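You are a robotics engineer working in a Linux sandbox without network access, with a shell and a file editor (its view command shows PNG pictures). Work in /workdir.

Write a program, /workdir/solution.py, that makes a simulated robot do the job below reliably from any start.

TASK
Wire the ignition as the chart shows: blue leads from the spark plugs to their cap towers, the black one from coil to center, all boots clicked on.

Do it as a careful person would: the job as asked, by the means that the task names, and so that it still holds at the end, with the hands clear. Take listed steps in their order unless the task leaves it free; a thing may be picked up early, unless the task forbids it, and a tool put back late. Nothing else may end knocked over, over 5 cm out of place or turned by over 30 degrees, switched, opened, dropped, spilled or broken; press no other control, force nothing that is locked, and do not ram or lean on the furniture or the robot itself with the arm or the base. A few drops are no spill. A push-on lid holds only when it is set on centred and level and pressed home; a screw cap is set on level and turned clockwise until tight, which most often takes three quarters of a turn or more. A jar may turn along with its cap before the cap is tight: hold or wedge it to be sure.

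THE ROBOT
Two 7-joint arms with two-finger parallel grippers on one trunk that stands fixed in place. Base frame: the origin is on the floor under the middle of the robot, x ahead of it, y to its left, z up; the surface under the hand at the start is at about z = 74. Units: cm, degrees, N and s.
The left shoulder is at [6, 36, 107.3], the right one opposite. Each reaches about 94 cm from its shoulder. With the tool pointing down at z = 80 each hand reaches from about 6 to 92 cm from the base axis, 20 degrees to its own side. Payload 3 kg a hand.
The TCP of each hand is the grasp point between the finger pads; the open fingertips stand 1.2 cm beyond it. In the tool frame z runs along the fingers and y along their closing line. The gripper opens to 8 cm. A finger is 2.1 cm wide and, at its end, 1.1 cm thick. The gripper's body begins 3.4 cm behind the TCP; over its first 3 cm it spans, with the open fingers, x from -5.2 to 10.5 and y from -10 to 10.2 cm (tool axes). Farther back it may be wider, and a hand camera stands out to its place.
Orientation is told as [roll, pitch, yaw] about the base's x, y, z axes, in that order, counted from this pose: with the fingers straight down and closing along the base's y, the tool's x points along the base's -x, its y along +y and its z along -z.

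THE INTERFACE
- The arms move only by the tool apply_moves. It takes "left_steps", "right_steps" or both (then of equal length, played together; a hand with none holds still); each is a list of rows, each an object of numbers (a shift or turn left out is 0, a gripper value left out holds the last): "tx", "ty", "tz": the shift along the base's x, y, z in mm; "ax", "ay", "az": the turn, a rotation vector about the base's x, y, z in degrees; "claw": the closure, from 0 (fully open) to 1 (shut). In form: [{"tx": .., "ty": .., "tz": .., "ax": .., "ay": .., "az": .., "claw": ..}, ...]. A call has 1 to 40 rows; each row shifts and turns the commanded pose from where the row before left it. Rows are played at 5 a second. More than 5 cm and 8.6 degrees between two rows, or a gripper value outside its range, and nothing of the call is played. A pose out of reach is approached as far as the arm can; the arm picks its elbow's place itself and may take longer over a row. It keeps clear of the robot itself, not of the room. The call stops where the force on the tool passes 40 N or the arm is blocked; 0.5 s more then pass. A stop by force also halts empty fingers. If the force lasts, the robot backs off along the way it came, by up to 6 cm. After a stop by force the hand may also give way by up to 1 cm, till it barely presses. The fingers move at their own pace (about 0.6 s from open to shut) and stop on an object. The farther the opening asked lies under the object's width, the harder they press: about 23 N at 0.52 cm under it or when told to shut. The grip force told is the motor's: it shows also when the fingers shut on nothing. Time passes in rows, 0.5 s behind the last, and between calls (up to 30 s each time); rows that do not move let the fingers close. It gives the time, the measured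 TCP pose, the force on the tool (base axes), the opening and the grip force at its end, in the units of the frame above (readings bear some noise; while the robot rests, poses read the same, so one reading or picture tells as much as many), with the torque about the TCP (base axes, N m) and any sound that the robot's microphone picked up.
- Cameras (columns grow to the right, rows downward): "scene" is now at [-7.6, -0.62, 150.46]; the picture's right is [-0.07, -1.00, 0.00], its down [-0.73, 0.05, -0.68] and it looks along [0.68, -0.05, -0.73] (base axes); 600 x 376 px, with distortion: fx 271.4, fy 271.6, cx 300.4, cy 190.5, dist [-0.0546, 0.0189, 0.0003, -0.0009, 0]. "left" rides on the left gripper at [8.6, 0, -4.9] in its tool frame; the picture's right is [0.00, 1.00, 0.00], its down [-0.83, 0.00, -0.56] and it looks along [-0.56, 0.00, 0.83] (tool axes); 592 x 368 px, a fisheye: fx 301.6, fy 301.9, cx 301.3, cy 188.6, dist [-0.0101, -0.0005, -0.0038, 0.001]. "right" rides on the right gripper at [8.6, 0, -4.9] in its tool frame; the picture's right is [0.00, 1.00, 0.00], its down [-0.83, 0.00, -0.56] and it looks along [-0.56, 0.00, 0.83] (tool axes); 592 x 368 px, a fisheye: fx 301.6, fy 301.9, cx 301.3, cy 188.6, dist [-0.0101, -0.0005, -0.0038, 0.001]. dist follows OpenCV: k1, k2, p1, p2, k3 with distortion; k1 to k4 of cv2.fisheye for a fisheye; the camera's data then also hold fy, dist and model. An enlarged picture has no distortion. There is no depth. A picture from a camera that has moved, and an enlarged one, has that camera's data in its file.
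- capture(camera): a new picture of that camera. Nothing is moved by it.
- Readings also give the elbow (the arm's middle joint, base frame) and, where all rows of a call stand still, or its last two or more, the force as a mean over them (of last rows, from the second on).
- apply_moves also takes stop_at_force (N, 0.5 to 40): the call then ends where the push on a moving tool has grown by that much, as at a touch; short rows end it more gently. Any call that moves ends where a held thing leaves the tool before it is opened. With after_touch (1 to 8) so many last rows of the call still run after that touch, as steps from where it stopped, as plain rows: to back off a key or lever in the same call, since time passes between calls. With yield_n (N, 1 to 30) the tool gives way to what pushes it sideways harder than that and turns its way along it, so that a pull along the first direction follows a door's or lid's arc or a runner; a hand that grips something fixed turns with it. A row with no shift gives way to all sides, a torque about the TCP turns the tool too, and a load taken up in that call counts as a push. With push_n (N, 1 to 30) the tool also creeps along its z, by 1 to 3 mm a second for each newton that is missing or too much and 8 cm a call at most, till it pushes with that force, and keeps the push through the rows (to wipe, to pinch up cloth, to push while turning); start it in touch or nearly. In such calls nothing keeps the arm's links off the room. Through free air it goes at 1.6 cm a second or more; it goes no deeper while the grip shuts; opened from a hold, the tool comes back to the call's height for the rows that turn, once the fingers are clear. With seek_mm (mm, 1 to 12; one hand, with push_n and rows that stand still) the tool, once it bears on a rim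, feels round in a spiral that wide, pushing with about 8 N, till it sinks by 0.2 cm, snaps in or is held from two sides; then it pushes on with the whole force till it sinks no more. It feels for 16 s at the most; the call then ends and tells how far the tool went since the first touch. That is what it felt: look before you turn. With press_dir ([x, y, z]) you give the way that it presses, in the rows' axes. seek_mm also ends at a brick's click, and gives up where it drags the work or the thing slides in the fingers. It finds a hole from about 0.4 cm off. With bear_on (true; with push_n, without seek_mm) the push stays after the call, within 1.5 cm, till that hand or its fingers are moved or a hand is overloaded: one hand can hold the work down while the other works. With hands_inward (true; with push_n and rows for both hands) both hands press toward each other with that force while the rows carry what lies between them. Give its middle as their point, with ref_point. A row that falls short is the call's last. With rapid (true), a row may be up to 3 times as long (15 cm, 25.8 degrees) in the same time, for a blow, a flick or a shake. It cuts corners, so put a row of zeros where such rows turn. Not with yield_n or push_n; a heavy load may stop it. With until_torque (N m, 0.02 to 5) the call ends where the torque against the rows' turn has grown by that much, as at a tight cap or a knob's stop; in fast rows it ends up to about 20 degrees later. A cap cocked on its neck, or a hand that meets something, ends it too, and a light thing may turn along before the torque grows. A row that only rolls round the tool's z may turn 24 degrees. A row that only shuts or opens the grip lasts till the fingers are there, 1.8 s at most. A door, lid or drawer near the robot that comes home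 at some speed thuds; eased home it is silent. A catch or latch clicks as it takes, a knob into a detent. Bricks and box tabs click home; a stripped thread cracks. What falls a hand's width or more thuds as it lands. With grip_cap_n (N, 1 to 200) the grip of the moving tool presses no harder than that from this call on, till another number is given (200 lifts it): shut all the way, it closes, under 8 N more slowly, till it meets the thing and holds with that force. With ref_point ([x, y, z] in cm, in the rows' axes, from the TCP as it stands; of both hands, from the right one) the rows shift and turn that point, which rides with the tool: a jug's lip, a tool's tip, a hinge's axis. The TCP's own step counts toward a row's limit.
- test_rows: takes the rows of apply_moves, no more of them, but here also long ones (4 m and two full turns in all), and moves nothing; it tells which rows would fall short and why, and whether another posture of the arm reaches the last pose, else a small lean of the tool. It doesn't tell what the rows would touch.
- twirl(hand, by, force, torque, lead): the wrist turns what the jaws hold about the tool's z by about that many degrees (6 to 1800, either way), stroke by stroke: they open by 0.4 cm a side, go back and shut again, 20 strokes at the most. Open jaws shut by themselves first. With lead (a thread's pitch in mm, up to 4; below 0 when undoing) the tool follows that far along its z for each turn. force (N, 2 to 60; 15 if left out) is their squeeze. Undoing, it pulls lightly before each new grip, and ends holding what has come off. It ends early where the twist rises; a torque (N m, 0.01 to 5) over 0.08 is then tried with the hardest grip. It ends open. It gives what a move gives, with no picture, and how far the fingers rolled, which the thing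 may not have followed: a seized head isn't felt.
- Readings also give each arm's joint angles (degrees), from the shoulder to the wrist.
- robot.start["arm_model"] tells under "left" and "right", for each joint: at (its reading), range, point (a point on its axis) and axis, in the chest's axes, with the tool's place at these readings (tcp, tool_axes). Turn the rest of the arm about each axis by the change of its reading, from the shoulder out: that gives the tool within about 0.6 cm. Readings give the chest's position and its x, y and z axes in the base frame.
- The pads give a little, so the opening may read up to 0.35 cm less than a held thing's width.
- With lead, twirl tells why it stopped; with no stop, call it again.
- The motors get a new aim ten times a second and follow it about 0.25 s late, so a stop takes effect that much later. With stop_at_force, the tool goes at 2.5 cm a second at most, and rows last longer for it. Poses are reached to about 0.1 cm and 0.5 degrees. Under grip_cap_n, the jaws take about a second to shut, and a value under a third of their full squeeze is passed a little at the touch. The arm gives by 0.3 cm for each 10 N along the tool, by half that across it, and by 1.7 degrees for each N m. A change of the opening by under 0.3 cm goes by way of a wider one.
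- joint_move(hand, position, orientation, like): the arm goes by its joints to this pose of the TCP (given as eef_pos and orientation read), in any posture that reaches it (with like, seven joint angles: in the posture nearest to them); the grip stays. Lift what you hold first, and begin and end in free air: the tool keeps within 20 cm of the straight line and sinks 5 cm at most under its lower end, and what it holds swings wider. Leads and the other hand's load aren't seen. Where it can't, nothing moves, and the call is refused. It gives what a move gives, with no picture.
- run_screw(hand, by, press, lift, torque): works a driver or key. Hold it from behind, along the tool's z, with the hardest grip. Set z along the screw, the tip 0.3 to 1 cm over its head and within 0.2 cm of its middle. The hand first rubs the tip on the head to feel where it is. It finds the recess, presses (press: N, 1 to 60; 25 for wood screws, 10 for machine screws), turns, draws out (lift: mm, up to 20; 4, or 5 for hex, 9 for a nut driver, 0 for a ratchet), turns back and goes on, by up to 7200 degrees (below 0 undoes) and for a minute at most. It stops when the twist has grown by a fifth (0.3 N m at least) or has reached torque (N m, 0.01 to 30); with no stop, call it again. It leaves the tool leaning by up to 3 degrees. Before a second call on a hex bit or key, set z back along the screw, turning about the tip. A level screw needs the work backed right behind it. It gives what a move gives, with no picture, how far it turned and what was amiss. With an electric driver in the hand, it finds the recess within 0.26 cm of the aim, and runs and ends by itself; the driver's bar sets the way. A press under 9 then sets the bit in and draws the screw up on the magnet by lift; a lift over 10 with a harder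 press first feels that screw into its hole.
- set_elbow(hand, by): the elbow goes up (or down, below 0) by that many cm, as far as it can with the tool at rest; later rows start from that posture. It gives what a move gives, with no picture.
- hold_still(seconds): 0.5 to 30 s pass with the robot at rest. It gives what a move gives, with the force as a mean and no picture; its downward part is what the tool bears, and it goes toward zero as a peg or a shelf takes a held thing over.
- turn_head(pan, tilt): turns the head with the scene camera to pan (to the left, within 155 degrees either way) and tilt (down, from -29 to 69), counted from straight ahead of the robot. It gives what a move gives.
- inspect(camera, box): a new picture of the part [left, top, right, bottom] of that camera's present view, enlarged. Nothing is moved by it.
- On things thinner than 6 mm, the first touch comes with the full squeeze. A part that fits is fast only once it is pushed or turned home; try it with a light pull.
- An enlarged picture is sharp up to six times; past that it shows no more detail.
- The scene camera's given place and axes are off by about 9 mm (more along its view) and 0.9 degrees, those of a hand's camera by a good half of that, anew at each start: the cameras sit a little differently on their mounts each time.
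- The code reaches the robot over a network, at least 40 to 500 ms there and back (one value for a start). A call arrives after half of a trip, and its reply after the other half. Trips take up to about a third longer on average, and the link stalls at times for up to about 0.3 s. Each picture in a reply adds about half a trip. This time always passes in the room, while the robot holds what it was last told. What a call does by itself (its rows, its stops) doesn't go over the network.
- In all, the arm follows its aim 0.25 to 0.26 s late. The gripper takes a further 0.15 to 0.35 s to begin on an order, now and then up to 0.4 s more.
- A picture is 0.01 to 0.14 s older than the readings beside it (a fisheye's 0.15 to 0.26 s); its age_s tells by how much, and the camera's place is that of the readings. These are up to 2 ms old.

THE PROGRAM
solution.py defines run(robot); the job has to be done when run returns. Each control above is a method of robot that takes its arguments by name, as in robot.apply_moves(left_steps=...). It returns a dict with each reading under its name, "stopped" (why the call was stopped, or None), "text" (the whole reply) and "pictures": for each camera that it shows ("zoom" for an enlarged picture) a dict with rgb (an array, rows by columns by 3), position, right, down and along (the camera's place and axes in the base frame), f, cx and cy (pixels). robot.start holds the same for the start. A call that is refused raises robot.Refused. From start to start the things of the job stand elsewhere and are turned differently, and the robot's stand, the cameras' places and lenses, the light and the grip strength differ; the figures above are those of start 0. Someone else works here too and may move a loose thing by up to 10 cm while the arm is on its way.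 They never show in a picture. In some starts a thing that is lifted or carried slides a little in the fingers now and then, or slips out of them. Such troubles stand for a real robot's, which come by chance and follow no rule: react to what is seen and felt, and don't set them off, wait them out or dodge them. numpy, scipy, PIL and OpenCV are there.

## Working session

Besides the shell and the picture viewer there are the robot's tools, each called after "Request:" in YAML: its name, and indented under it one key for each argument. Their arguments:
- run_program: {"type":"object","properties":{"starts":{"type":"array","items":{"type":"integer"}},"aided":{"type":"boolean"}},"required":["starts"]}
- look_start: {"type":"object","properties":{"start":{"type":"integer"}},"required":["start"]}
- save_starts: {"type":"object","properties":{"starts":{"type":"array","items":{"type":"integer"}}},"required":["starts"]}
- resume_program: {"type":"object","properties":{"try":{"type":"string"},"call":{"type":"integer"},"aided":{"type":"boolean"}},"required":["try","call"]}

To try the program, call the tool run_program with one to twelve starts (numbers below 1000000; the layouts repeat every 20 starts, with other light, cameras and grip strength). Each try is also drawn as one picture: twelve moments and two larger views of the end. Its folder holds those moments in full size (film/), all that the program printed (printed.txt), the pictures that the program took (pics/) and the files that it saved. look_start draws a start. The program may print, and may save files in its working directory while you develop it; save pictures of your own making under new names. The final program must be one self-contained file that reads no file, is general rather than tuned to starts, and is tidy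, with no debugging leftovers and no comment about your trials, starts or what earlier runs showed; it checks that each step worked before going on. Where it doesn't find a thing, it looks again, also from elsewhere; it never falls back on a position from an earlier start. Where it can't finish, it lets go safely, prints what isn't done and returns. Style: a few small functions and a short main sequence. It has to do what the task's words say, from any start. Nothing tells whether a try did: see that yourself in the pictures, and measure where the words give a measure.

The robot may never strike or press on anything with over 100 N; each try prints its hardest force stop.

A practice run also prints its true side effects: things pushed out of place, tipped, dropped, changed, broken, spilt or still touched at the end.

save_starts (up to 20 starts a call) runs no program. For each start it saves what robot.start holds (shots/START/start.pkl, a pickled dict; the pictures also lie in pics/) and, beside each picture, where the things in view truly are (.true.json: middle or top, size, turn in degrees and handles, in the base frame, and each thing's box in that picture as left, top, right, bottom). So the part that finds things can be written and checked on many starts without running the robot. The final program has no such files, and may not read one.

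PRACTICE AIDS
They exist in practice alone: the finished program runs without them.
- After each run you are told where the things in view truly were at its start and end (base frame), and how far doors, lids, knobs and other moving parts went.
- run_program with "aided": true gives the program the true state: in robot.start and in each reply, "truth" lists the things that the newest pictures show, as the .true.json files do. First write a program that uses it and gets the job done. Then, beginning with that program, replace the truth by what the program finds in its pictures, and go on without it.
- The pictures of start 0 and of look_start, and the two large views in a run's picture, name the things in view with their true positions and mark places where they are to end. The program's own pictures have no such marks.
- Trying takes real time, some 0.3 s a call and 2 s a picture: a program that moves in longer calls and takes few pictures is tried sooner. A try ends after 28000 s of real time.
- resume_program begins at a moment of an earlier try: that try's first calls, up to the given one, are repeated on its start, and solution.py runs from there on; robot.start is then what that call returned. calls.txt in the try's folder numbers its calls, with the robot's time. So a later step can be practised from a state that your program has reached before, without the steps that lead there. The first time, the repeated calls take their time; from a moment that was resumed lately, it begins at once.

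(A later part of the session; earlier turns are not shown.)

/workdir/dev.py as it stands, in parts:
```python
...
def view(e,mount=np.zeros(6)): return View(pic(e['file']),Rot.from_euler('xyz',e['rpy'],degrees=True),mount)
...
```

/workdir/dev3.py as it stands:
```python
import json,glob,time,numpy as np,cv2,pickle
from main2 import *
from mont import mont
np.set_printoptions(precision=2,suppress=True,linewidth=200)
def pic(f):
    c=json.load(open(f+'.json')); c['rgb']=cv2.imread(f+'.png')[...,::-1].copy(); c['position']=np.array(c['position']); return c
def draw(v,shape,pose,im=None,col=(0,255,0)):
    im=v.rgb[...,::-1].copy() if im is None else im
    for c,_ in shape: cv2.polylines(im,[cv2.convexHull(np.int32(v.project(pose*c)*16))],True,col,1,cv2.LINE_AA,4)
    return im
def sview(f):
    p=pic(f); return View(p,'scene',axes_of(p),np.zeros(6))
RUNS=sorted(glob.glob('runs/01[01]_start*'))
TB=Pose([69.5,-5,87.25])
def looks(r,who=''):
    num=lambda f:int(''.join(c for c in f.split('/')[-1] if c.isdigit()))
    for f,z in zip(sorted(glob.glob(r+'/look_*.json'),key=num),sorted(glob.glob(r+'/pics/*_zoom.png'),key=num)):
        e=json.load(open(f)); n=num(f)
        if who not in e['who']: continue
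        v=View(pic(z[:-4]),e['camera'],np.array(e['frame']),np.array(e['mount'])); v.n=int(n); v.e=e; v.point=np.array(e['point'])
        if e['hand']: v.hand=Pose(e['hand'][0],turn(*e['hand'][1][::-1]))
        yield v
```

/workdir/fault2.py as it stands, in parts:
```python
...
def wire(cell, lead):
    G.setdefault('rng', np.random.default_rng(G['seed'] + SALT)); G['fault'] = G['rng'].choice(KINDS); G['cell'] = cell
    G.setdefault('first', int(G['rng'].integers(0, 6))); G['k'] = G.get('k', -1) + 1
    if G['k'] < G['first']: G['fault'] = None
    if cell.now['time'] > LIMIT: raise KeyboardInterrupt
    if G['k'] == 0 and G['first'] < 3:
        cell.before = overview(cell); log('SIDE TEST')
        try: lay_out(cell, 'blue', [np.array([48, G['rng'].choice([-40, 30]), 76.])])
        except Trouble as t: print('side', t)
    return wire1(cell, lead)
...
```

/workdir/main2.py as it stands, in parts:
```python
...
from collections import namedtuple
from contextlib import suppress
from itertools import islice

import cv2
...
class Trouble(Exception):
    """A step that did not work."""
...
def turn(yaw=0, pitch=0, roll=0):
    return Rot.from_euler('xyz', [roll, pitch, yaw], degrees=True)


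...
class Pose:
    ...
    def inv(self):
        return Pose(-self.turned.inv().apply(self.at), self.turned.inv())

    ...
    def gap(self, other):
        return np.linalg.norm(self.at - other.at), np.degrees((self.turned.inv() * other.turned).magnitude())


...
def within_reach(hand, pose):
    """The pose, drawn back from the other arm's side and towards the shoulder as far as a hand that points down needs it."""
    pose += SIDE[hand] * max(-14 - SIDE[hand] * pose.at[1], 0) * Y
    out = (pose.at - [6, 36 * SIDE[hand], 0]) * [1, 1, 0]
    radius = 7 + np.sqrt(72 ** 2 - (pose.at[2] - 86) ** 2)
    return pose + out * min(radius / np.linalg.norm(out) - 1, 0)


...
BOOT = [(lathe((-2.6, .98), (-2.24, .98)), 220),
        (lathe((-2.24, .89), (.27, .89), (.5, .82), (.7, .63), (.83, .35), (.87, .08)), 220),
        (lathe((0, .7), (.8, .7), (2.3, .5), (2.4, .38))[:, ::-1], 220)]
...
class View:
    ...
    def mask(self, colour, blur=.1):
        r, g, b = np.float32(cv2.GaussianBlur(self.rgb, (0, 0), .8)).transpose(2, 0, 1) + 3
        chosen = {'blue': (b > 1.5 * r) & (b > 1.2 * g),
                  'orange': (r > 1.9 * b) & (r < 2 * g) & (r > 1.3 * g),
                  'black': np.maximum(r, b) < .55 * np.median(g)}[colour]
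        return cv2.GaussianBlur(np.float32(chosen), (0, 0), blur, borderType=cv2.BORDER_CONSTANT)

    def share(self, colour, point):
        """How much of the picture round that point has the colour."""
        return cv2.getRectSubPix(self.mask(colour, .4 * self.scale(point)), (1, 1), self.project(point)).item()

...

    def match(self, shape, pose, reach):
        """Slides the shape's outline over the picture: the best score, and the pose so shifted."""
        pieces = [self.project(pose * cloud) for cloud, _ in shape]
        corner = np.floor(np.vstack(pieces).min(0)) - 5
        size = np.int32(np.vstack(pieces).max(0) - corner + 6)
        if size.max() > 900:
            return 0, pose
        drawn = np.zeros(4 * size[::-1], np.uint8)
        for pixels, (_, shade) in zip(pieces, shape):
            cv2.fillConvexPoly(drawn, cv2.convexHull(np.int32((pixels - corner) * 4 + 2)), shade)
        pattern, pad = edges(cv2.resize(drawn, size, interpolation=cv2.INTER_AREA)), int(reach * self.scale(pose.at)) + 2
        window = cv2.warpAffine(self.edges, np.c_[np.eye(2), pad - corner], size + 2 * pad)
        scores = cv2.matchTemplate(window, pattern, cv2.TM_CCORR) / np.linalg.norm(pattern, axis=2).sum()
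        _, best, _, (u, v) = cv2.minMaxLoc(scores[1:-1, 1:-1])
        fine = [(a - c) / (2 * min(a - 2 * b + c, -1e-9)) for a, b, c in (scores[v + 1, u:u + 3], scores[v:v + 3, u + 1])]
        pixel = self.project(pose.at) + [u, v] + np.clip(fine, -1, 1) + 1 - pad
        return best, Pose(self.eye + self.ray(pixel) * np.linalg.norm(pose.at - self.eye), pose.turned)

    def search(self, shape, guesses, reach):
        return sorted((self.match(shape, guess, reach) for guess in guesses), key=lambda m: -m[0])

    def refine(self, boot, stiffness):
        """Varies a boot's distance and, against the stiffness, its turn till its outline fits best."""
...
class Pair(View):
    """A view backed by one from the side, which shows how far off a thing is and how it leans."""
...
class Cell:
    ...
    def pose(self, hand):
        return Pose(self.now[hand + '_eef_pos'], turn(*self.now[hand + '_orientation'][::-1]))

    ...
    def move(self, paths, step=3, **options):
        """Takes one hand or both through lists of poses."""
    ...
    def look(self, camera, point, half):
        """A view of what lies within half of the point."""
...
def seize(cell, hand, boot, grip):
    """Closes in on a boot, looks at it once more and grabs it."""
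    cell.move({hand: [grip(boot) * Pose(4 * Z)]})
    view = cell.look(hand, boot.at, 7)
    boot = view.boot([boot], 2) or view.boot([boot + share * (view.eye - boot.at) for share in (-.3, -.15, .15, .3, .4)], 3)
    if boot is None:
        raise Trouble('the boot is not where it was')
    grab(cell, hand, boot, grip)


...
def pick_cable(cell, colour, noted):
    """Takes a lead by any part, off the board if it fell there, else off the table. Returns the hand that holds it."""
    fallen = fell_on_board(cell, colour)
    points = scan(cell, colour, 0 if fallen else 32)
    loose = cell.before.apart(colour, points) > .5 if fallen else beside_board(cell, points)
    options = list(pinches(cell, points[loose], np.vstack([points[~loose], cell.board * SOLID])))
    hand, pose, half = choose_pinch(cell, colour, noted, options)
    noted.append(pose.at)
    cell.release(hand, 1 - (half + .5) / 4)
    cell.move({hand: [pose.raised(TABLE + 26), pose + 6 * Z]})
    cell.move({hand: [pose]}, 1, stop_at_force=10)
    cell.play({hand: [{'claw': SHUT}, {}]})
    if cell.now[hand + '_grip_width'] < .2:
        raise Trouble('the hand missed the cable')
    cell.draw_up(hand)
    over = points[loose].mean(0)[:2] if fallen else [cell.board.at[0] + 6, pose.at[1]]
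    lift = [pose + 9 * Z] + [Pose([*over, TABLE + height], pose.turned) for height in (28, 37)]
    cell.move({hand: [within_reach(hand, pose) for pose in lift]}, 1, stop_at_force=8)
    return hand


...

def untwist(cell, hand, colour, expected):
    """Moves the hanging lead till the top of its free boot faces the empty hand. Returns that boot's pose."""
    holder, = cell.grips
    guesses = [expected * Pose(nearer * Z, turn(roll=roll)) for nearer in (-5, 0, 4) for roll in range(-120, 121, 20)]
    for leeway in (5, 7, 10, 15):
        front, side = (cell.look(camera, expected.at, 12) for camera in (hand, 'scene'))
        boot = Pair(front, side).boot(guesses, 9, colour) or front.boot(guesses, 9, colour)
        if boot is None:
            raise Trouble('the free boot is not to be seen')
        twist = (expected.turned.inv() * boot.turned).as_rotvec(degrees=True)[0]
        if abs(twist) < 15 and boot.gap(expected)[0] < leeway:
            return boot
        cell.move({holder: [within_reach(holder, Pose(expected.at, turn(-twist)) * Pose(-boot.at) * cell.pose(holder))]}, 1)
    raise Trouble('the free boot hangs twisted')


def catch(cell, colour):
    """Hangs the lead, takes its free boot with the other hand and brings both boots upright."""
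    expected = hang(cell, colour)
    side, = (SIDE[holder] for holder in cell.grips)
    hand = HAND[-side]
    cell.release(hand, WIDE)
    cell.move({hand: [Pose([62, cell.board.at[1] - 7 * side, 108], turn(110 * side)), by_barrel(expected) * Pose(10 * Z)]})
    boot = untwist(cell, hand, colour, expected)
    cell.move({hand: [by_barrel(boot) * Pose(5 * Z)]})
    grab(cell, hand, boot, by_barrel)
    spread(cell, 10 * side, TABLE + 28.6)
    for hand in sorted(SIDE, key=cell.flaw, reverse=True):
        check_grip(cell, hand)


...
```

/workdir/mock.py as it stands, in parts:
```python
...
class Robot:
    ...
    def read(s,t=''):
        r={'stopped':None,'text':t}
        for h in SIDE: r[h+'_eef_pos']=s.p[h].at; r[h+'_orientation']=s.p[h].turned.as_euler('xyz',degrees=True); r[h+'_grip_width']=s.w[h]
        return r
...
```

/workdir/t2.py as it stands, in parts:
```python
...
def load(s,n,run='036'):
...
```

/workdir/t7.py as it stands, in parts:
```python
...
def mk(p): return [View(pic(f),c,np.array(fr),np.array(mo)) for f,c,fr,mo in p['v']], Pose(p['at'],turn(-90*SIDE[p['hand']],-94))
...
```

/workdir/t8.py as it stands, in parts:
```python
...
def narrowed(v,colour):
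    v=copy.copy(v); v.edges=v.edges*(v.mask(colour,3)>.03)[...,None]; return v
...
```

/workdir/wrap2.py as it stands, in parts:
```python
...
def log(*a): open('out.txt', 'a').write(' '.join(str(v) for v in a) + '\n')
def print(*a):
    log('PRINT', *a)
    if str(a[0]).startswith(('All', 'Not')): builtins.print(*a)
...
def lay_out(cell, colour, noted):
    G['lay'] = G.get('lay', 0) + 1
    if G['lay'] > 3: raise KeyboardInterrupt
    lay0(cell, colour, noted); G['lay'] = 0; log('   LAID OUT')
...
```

View /workdir/m.jpg

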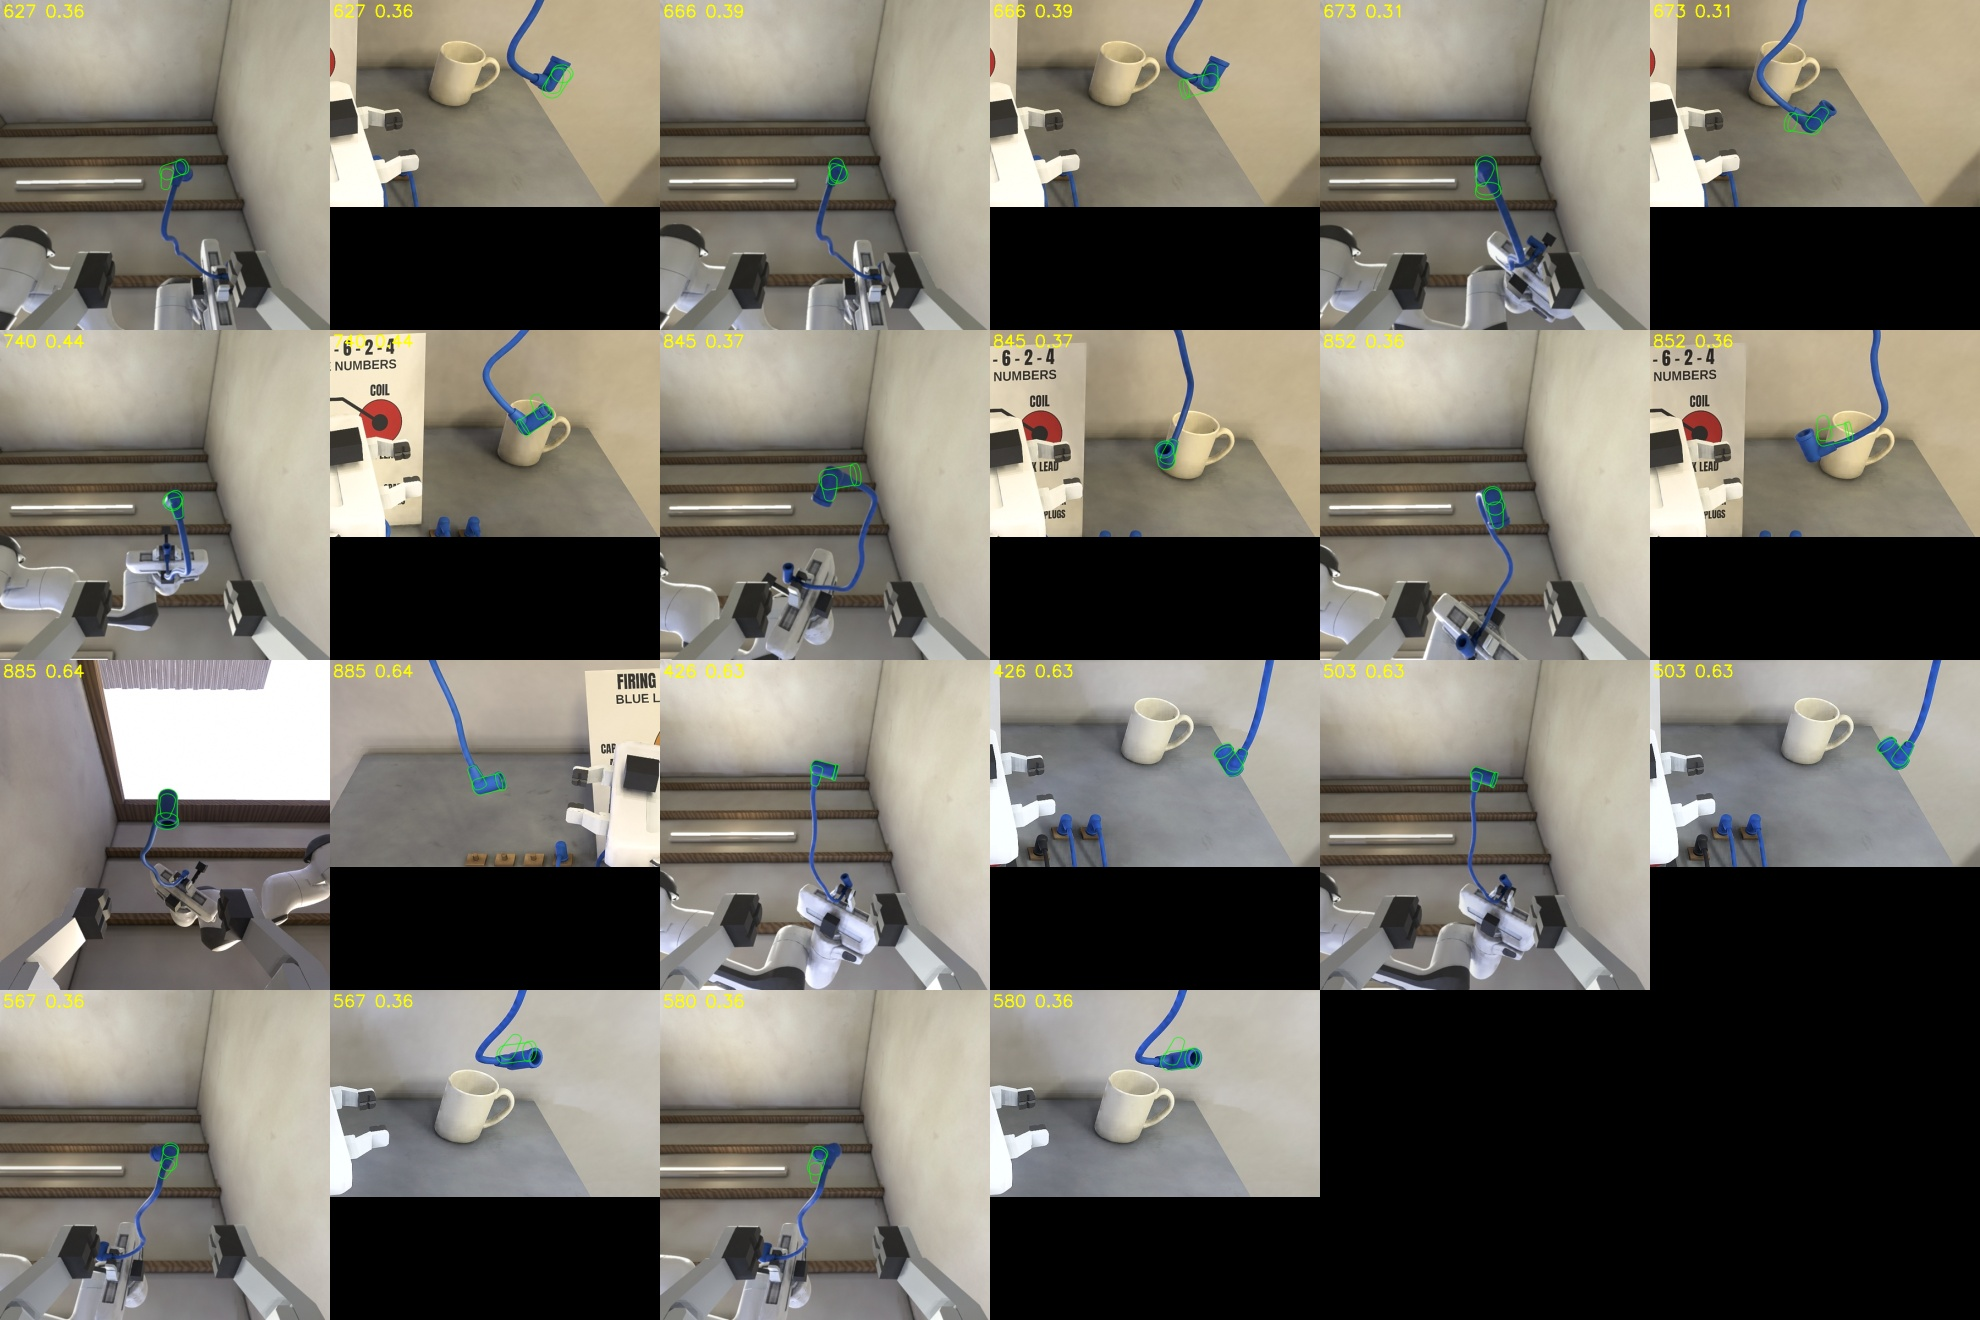

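```bash
cd /workdir && python3 - <<'E'
s=open('main2.py').read()
s=s.replace('''    def match(self, shape, pose, reach):
        """Slides''','''    def narrowed(self, colour):
        """The view, blind from now on to edges that are far from the colour."""
        self.edges *= self.mask(colour, 3)[..., None] > .03
        return self

    def match(self, shape, pose, reach):
        """Slides''')
old=s[s.index("    guesses = [expected * Pose(nearer"):s.index("        if boot is None:\n            raise Trouble('the free boot is not")]
new='''    facing, averted = ([expected * Pose(nearer * Z, turn(roll=roll)) for nearer in (-5, 0, 4) for roll in rolls]
                       for rolls in (range(-120, 121, 20), range(140, 221, 20)))
    for leeway in (5, 7, 10, 15):
        front, side = (cell.look(camera, expected.at, 12).narrowed(colour) for camera in (hand, 'scene'))
        boot = Pair(front, side).boot(facing + averted, 9, colour) or front.boot(facing, 9, colour)
'''
s=s.replace(old,new)
s=s.replace("for pose in lift]}, 1, stop_at_force=8)","for pose in lift]}, 1, stop_at_force=15)")
open('main2.py','w').write(s)
E
cat > t9.py <<'E'
from t7 import *
cv2.setNumThreads(1)
P=pickle.load(open('untw.pkl','rb'))
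good=[p for p in P if p['fits'][0]>=.45]
S=[p for p in good if p['colour']=='black']+[p for p in good if p['colour']=='blue'][::5]
def fit(view,guesses,colour):
    likely=(b for _,b in view.search(BOOT,guesses,9) if view.share(colour,b*-Z)>.5)
    return max((view.refine(b,.002) for b in islice(likely,3)),key=lambda m:m[0],default=(0,guesses[0]))
for p in S[int(sys.argv[1])::2]:
    vs,e=mk(p); c=p['colour']
    G=lambda rs:[e*Pose(k*Z,turn(roll=r)) for k in(-5,0,4) for r in rs]
    s0,b0=fit(Pair(*vs),G(range(-120,121,20)),c)
    s1,b1=fit(Pair(*[v.narrowed(c) for v in vs]),G(range(-120,121,20))+G(range(140,221,20)),c)
    print(p['r'][5:],p['n'],c,'%.2f %.2f gap %.2f %.0f'%(s0,s1,*b0.gap(b1)),flush=True)
E
export OMP_NUM_THREADS=1 OPENBLAS_NUM_THREADS=1; python3 t9.py 0 > a.txt & OMP_NUM_THREADS=1 python3 t9.py 1 > b.txt; wait; cat a.txt b.txt | sort -k3,3 -k7,7n | awk '{printf "%s | ", $0; if (NR%2==0) print ""}'
```

```text
027_start12 941 black 0.53 0.50 gap 0.01 2 | 027_start14 738 black 0.53 0.52 gap 0.01 1 | 
027_start20 775 black 0.64 0.64 gap 0.01 1 | 027_start28 949 black 0.63 0.63 gap 0.01 1 | 
027_start28 979 black 0.63 0.63 gap 0.01 0 | 027_start31 825 black 0.52 0.48 gap 0.01 1 | 
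027_start31 845 black 0.52 0.50 gap 0.01 2 | 027_start12 888 black 0.64 0.64 gap 0.02 1 | 
027_start12 914 black 0.57 0.57 gap 0.02 2 | 027_start14 765 black 0.57 0.55 gap 0.02 1 | 
027_start17 920 black 0.65 0.64 gap 0.02 1 | 027_start17 946 black 0.60 0.59 gap 0.02 1 | 
027_start20 801 black 0.59 0.59 gap 0.02 1 | 027_start28 964 black 0.61 0.61 gap 0.02 1 | 
027_start28 994 black 0.61 0.61 gap 0.03 1 | 036_start2 423 blue 0.59 0.59 gap 0.00 0 | 
036_start3 90 blue 0.62 0.62 gap 0.00 0 | 027_start12 113 blue 0.66 0.66 gap 0.01 0 | 
027_start17 278 blue 0.67 0.67 gap 0.01 1 | 027_start19 416 blue 0.59 0.56 gap 0.01 1 | 
027_start24 202 blue 0.62 0.62 gap 0.01 1 | 027_start28 491 blue 0.63 0.63 gap 0.01 1 | 
027_start31 314 blue 0.61 0.57 gap 0.01 0 | 027_start31 730 blue 0.61 0.61 gap 0.01 0 | 
036_start5 236 blue 0.61 0.61 gap 0.01 1 | 036_start7 197 blue 0.62 0.62 gap 0.01 0 | 
042_start10 257 blue 0.64 0.64 gap 0.01 1 | 042_start11 702 blue 0.63 0.63 gap 0.01 1 | 
042_start13 285 blue 0.58 0.58 gap 0.01 0 | 027_start17 724 blue 0.65 0.65 gap 0.02 2 | 
027_start20 113 blue 0.60 0.60 gap 0.02 1 | 027_start24 476 blue 0.63 0.63 gap 0.02 1 | 
027_start28 146 blue 0.59 0.57 gap 0.02 2 | 027_start28 839 blue 0.64 0.63 gap 0.02 1 | 
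036_start1 979 blue 0.62 0.61 gap 0.02 1 | 036_start9 182 blue 0.57 0.57 gap 0.02 1 | 
042_start11 457 blue 0.65 0.65 gap 0.02 2 | 042_start12 219 blue 0.62 0.62 gap 0.02 1 | 
042_start15 220 blue 0.61 0.61 gap 0.02 1 | 042_start15 543 blue 0.62 0.61 gap 0.02 1 | 
027_start20 572 blue 0.61 0.61 gap 0.03 1 | 036_start1 295 blue 0.61 0.60 gap 0.03 2 | 
027_start12 792 blue 0.68 0.68 gap 0.05 1 | 027_start19 194 blue 0.62 0.63 gap 0.05 1 | 
027_start12 337 blue 0.62 0.62 gap 0.09 0 | 027_start20 337 blue 0.60 0.60 gap 0.09 1 | 
027_start14 518 blue 0.58 0.57 gap 0.11 2 | 027_start14 202 blue 0.59 0.58 gap 0.18 1 | 
036_start1 838 blue 0.52 0.43 gap 2.30 175 | 
```

```bash
cd /workdir && sed -i 's/self.edges \*= self.mask(colour, 3)\[..., None\] > .03/self.edges *= self.mask(colour, 9)[..., None] > .02/' main2.py && sed -i "s/^S=.*/S=[p for p in P if (p['r'][5:],p['n']) in [('027_start12',941),('027_start31',825),('027_start31',845),('027_start14',765),('027_start19',416),('027_start31',314),('027_start28',146),('036_start1',838),('036_start1',885),('042_start13',426),('042_start13',503),('027_start14',202)]]/" t9.py && export OMP_NUM_THREADS=1 OPENBLAS_NUM_THREADS=1; python3 t9.py 0 > a.txt & python3 t9.py 1 > b.txt; wait; cat a.txt b.txt
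```

```text
027_start12 941 black 0.53 0.53 gap 0.00 0
027_start14 765 black 0.57 0.57 gap 0.00 0
027_start28 146 blue 0.59 0.59 gap 0.02 0
027_start31 825 black 0.52 0.52 gap 0.00 0
036_start1 838 blue 0.52 0.46 gap 0.20 55
042_start13 426 blue 0.00 0.63 gap 6.26 140
027_start14 202 blue 0.59 0.58 gap 0.18 1
027_start19 416 blue 0.59 0.59 gap 0.02 1
027_start31 314 blue 0.61 0.61 gap 0.00 0
027_start31 845 black 0.52 0.52 gap 0.00 0
036_start1 885 blue 0.39 0.64 gap 2.20 177
042_start13 503 blue 0.00 0.00 gap 0.00 0
```

```bash
cd /workdir && python3 - <<'E'
s=open('main2.py').read()
a=s.index('    def narrowed('); b=s.index('    def match(self, shape, pose, reach):\n        """Slides')
s=s[:a]+'''    def narrowed(self, colour):
        """The same view without the edges that are far from the colour."""
        view = copy(self)
        view.edges = self.edges * (self.mask(colour, 3) > .03)[..., None]
        return view

'''+s[b:]
s=s.replace('from contextlib import suppress\n','from contextlib import suppress\nfrom copy import copy\n')
a=s.index('def untwist('); b=s.index('def catch(')
s=s[:a]+'''def free_boot(cell, hand, colour, expected):
    """The pose of the boot that hangs before the hand. A bent lead may hold it askew or face it away."""
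    facing, averted = ([expected * Pose(nearer * Z, turn(roll=roll)) for nearer in (-5, 0, 4) for roll in rolls]
                       for rolls in (range(-120, 121, 20), range(140, 221, 20)))
    front, side = (cell.look(camera, expected.at, 12) for camera in (hand, 'scene'))
    narrowed = Pair(front.narrowed(colour), side.narrowed(colour))
    for view, guesses in ((Pair(front, side), facing), (narrowed, facing + averted), (front, facing)):
        boot = view.boot(guesses, 9, colour)
        if boot:
            return boot
    raise Trouble('the free boot is not to be seen')


def untwist(cell, hand, colour, expected):
    """Moves the hanging lead till the top of its free boot faces the empty hand. Returns that boot's pose."""
    holder, = cell.grips
    for leeway in (5, 7, 10, 15):
        boot = free_boot(cell, hand, colour, expected)
        twist = (expected.turned.inv() * boot.turned).as_rotvec(degrees=True)[0]
        if abs(twist) < 15 and boot.gap(expected)[0] < leeway:
            return boot
        cell.move({holder: [within_reach(holder, Pose(expected.at, turn(-twist)) * Pose(-boot.at) * cell.pose(holder))]}, 1)
    raise Trouble('the free boot hangs twisted')


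'''+s[b:]
open('main2.py','w').write(s)
E
sed -n '/^def aside/,/^def unplug/p;/^def wire/,/^def press_home/p' main2.py
```

```text
def aside(cell, hand, ahead, height):
    """A pose over the open table, beyond the parked leads."""
    return Pose([ahead, cell.board.at[1] + 42 * SIDE[hand], TABLE + height])


def overview(cell):
    return cell.look('scene', cell.board * [-7, 0, -10], 30)


def fell_on_board(cell, colour):
    """Whether the board shows the colour where it did not before this lead was taken."""
    points = cell.board * np.mgrid[-20:14:.5, -17:17:.5, -10:-9].reshape(3, -1).T
    return np.sum((cell.before.apart(colour, points) > .5) & (overview(cell).apart(colour, points) == 0)) > 20


def scan(cell, colour, out):
    """The points that have the colour from nearly all sides. Each hand circles a place that far out from the board's middle."""
    points = WORK_AREA + np.mgrid[-22:22:.3, -62:50:.3, .3:21:.3].reshape(3, -1).T
    points, apart = points[~(overview(cell).apart(colour, points) > .4)], []
    for hand, side in SIDE.items():
        middle = cell.board * [-6, out * side - 2, -6]
        cell.release(hand, OPEN)
        for yaw, pitch in ((45, -5), (-45, -25), (-90, -25), (-135, -10)):
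            cell.move({hand: [Pose(middle, turn(yaw * side, pitch)) * Pose([-4, 0, 24])]})
            apart.append(cell.look(hand, middle, 22).apart(colour, points))
        cell.park(hand)
    return points[np.less(apart, .1).sum(0) >= np.maximum(.8 * np.isfinite(apart).sum(0), 4)]


def pinches(cell, loose, others):
    """The ways to get the fingers down round nothing but loose points: the hand, its pose and half the width it takes."""
    for seed in loose[::len(loose) // 300 + 1]:
        mine, rest = (points[np.linalg.norm((points - seed)[:, :2], axis=1) < 5] for points in (loose, others))
        hand, bit = HAND[np.sign(seed[1] - cell.board.at[1])], mine[np.linalg.norm(mine - seed, axis=1) < 1.2]
        for yaw in range(-180, 180, 15) if len(bit) > 20 else ():
            pose = Pose(bit.mean(0) + .6 * Z, turn(yaw)).raised(TABLE + 1.4)
            x, y, z = (pose.inv() * np.vstack([mine, rest])).T
            across = np.where((abs(x) < 1.3) & (z > -1.4), abs(y), 9)
            ranked = np.sort(np.r_[0, across, 9])
            half = ranked[np.argmax(np.diff(ranked) > 1.7)]
            held = across <= half
            if half < 1.7 and held[len(mine):].sum() < .1 * held.sum() and fits_in(cell, hand, pose):
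                yield hand, pose, half


def choose_pinch(cell, colour, noted, options):
    """Prefers a place not tried yet, then one where there was no lead before, a narrow one, and one near the last try."""
    if not options:
        raise Trouble(f'no {colour} cable lies in the open')
    newness = np.fmin(cell.before.apart(colour, np.array([pose.at - .6 * Z for _, pose, _ in options])), 2)
    last = noted[-1] if noted else WORK_AREA
    costs = [3 * times_in(noted, pose.at) + half + np.linalg.norm(pose.at - last) / 30 + abs(pose.yaw()) / 900
             for _, pose, half in options]
    return options[np.argmin(costs - newness)]


def pick_cable(cell, colour, noted):
    """Takes a lead by any part, off the board if it fell there, else off the table. Returns the hand that holds it."""
    fallen = fell_on_board(cell, colour)
    points = scan(cell, colour, 0 if fallen else 32)
    loose = cell.before.apart(colour, points) > .5 if fallen else beside_board(cell, points)
    options = list(pinches(cell, points[loose], np.vstack([points[~loose], cell.board * SOLID])))
    hand, pose, half = choose_pinch(cell, colour, noted, options)
    noted.append(pose.at)
    cell.release(hand, 1 - (half + .5) / 4)
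    cell.move({hand: [pose.raised(TABLE + 26), pose + 6 * Z]})
    cell.move({hand: [pose]}, 1, stop_at_force=10)
    cell.play({hand: [{'claw': SHUT}, {}]})
    if cell.now[hand + '_grip_width'] < .2:
        raise Trouble('the hand missed the cable')
    cell.draw_up(hand)
    over = points[loose].mean(0)[:2] if fallen else [cell.board.at[0] + 6, pose.at[1]]
    lift = [pose + 9 * Z] + [Pose([*over, TABLE + height], pose.turned) for height in (28, 37)]
    cell.move({hand: [within_reach(hand, pose) for pose in lift]}, 1, stop_at_force=15)
    return hand


def lay_out(cell, colour, noted):
    """Lays a lead down on the open table, where its boots are easy to get at."""
    if len(cell.grips) == 2:
        hang(cell, colour)
    hand, = cell.grips or [pick_cable(cell, colour, noted)]
    high = within_reach(hand, Pose(cell.pose(hand).at, cell.upright(hand)).raised(TABLE + 52))
    cell.move({hand: [high] + [aside(cell, hand, *place) for place in ((58, 52), (58, 37), (79, 5))]}, 1, stop_at_force=15)
    cell.park(hand)


def unplug(cell, lead):
def wire(cell, lead):
    """Fits one lead. After a slip or a miss it goes on from what the hands still hold; when stuck it lays the lead out."""
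    cell.before, noted, stuck = None, [], 0
    for attempt in range(24):
        held = len(cell.grips)
        try:
            cell.park_empty()
            cell.before = cell.before or overview(cell)
            if cell.half_fitted:
                unplug(cell, lead)
            elif stuck == 3 or 0 < attempt < 10 and not cell.grips and fell_on_board(cell, lead.colour):
                lay_out(cell, lead.colour, noted)
            if not cell.grips:
                pick(cell, lead.colour, noted)
            catch(cell, lead.colour)
            return fit(cell, lead)
        except Trouble as trouble:
            print(f'{lead.name}: {trouble}')
            stuck = stuck % 3 + 1 if len(cell.grips) == held else 0
    if cell.grips and not cell.half_fitted:
        lay_out(cell, lead.colour, noted)
    raise Trouble(f'{lead.name} cannot be fitted')


def press_home(cell, hand, seat):
```

```bash
cd /workdir && sed -i 's/((58, 52), (58, 37), (79, 5))/((58, 52), (58, 37), (79, 8))/' main2.py && python3 - <<'E'
f=open('fault2.py').read()
f=f.replace("integers(0, 6)","integers(0, 7)").replace("G['first'] < 3:","G['first'] < 4:").replace("lay_out(cell, 'blue', [np","lay_out(cell, ['black', 'blue'][G['first'] % 2], [np").replace("log('SIDE TEST')","log('SIDE TEST', G['first'])")
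open('fault2.py','w').write(f)
E
(cat main2.py wrap2.py fault2.py; echo "SALT = 11"; echo "LIMIT = 950") > solution.py; python3 -c "import solution" && echo ok
cat > t10.py <<'E'
from t7 import *
P=pickle.load(open('untw.pkl','rb'))
for p in P:
    if (p['r'][5:],p['n']) in [('042_start13',503),('042_start13',285),('042_start13',567)]:
        vs,e=mk(p); it=iter(vs)
        class C: look=lambda s,*a: next(it)
        t=time.time()
        try: b=free_boot(C(),p['hand'],p['colour'],e); d=e.inv()*b; print(d.at,d.turned.as_rotvec(degrees=True),time.time()-t)
        except Trouble as x: print(x,time.time()-t)
E
python3 t10.py
```

```text
ok
[-1.13  0.44 -0.34] [ 0.14 -0.55 -0.35] 3.0146968364715576
[  0.81  -0.48 -11.48] [106.96  -7.31 -11.15] 6.038274049758911
the free boot is not to be seen 12.406787395477295
```

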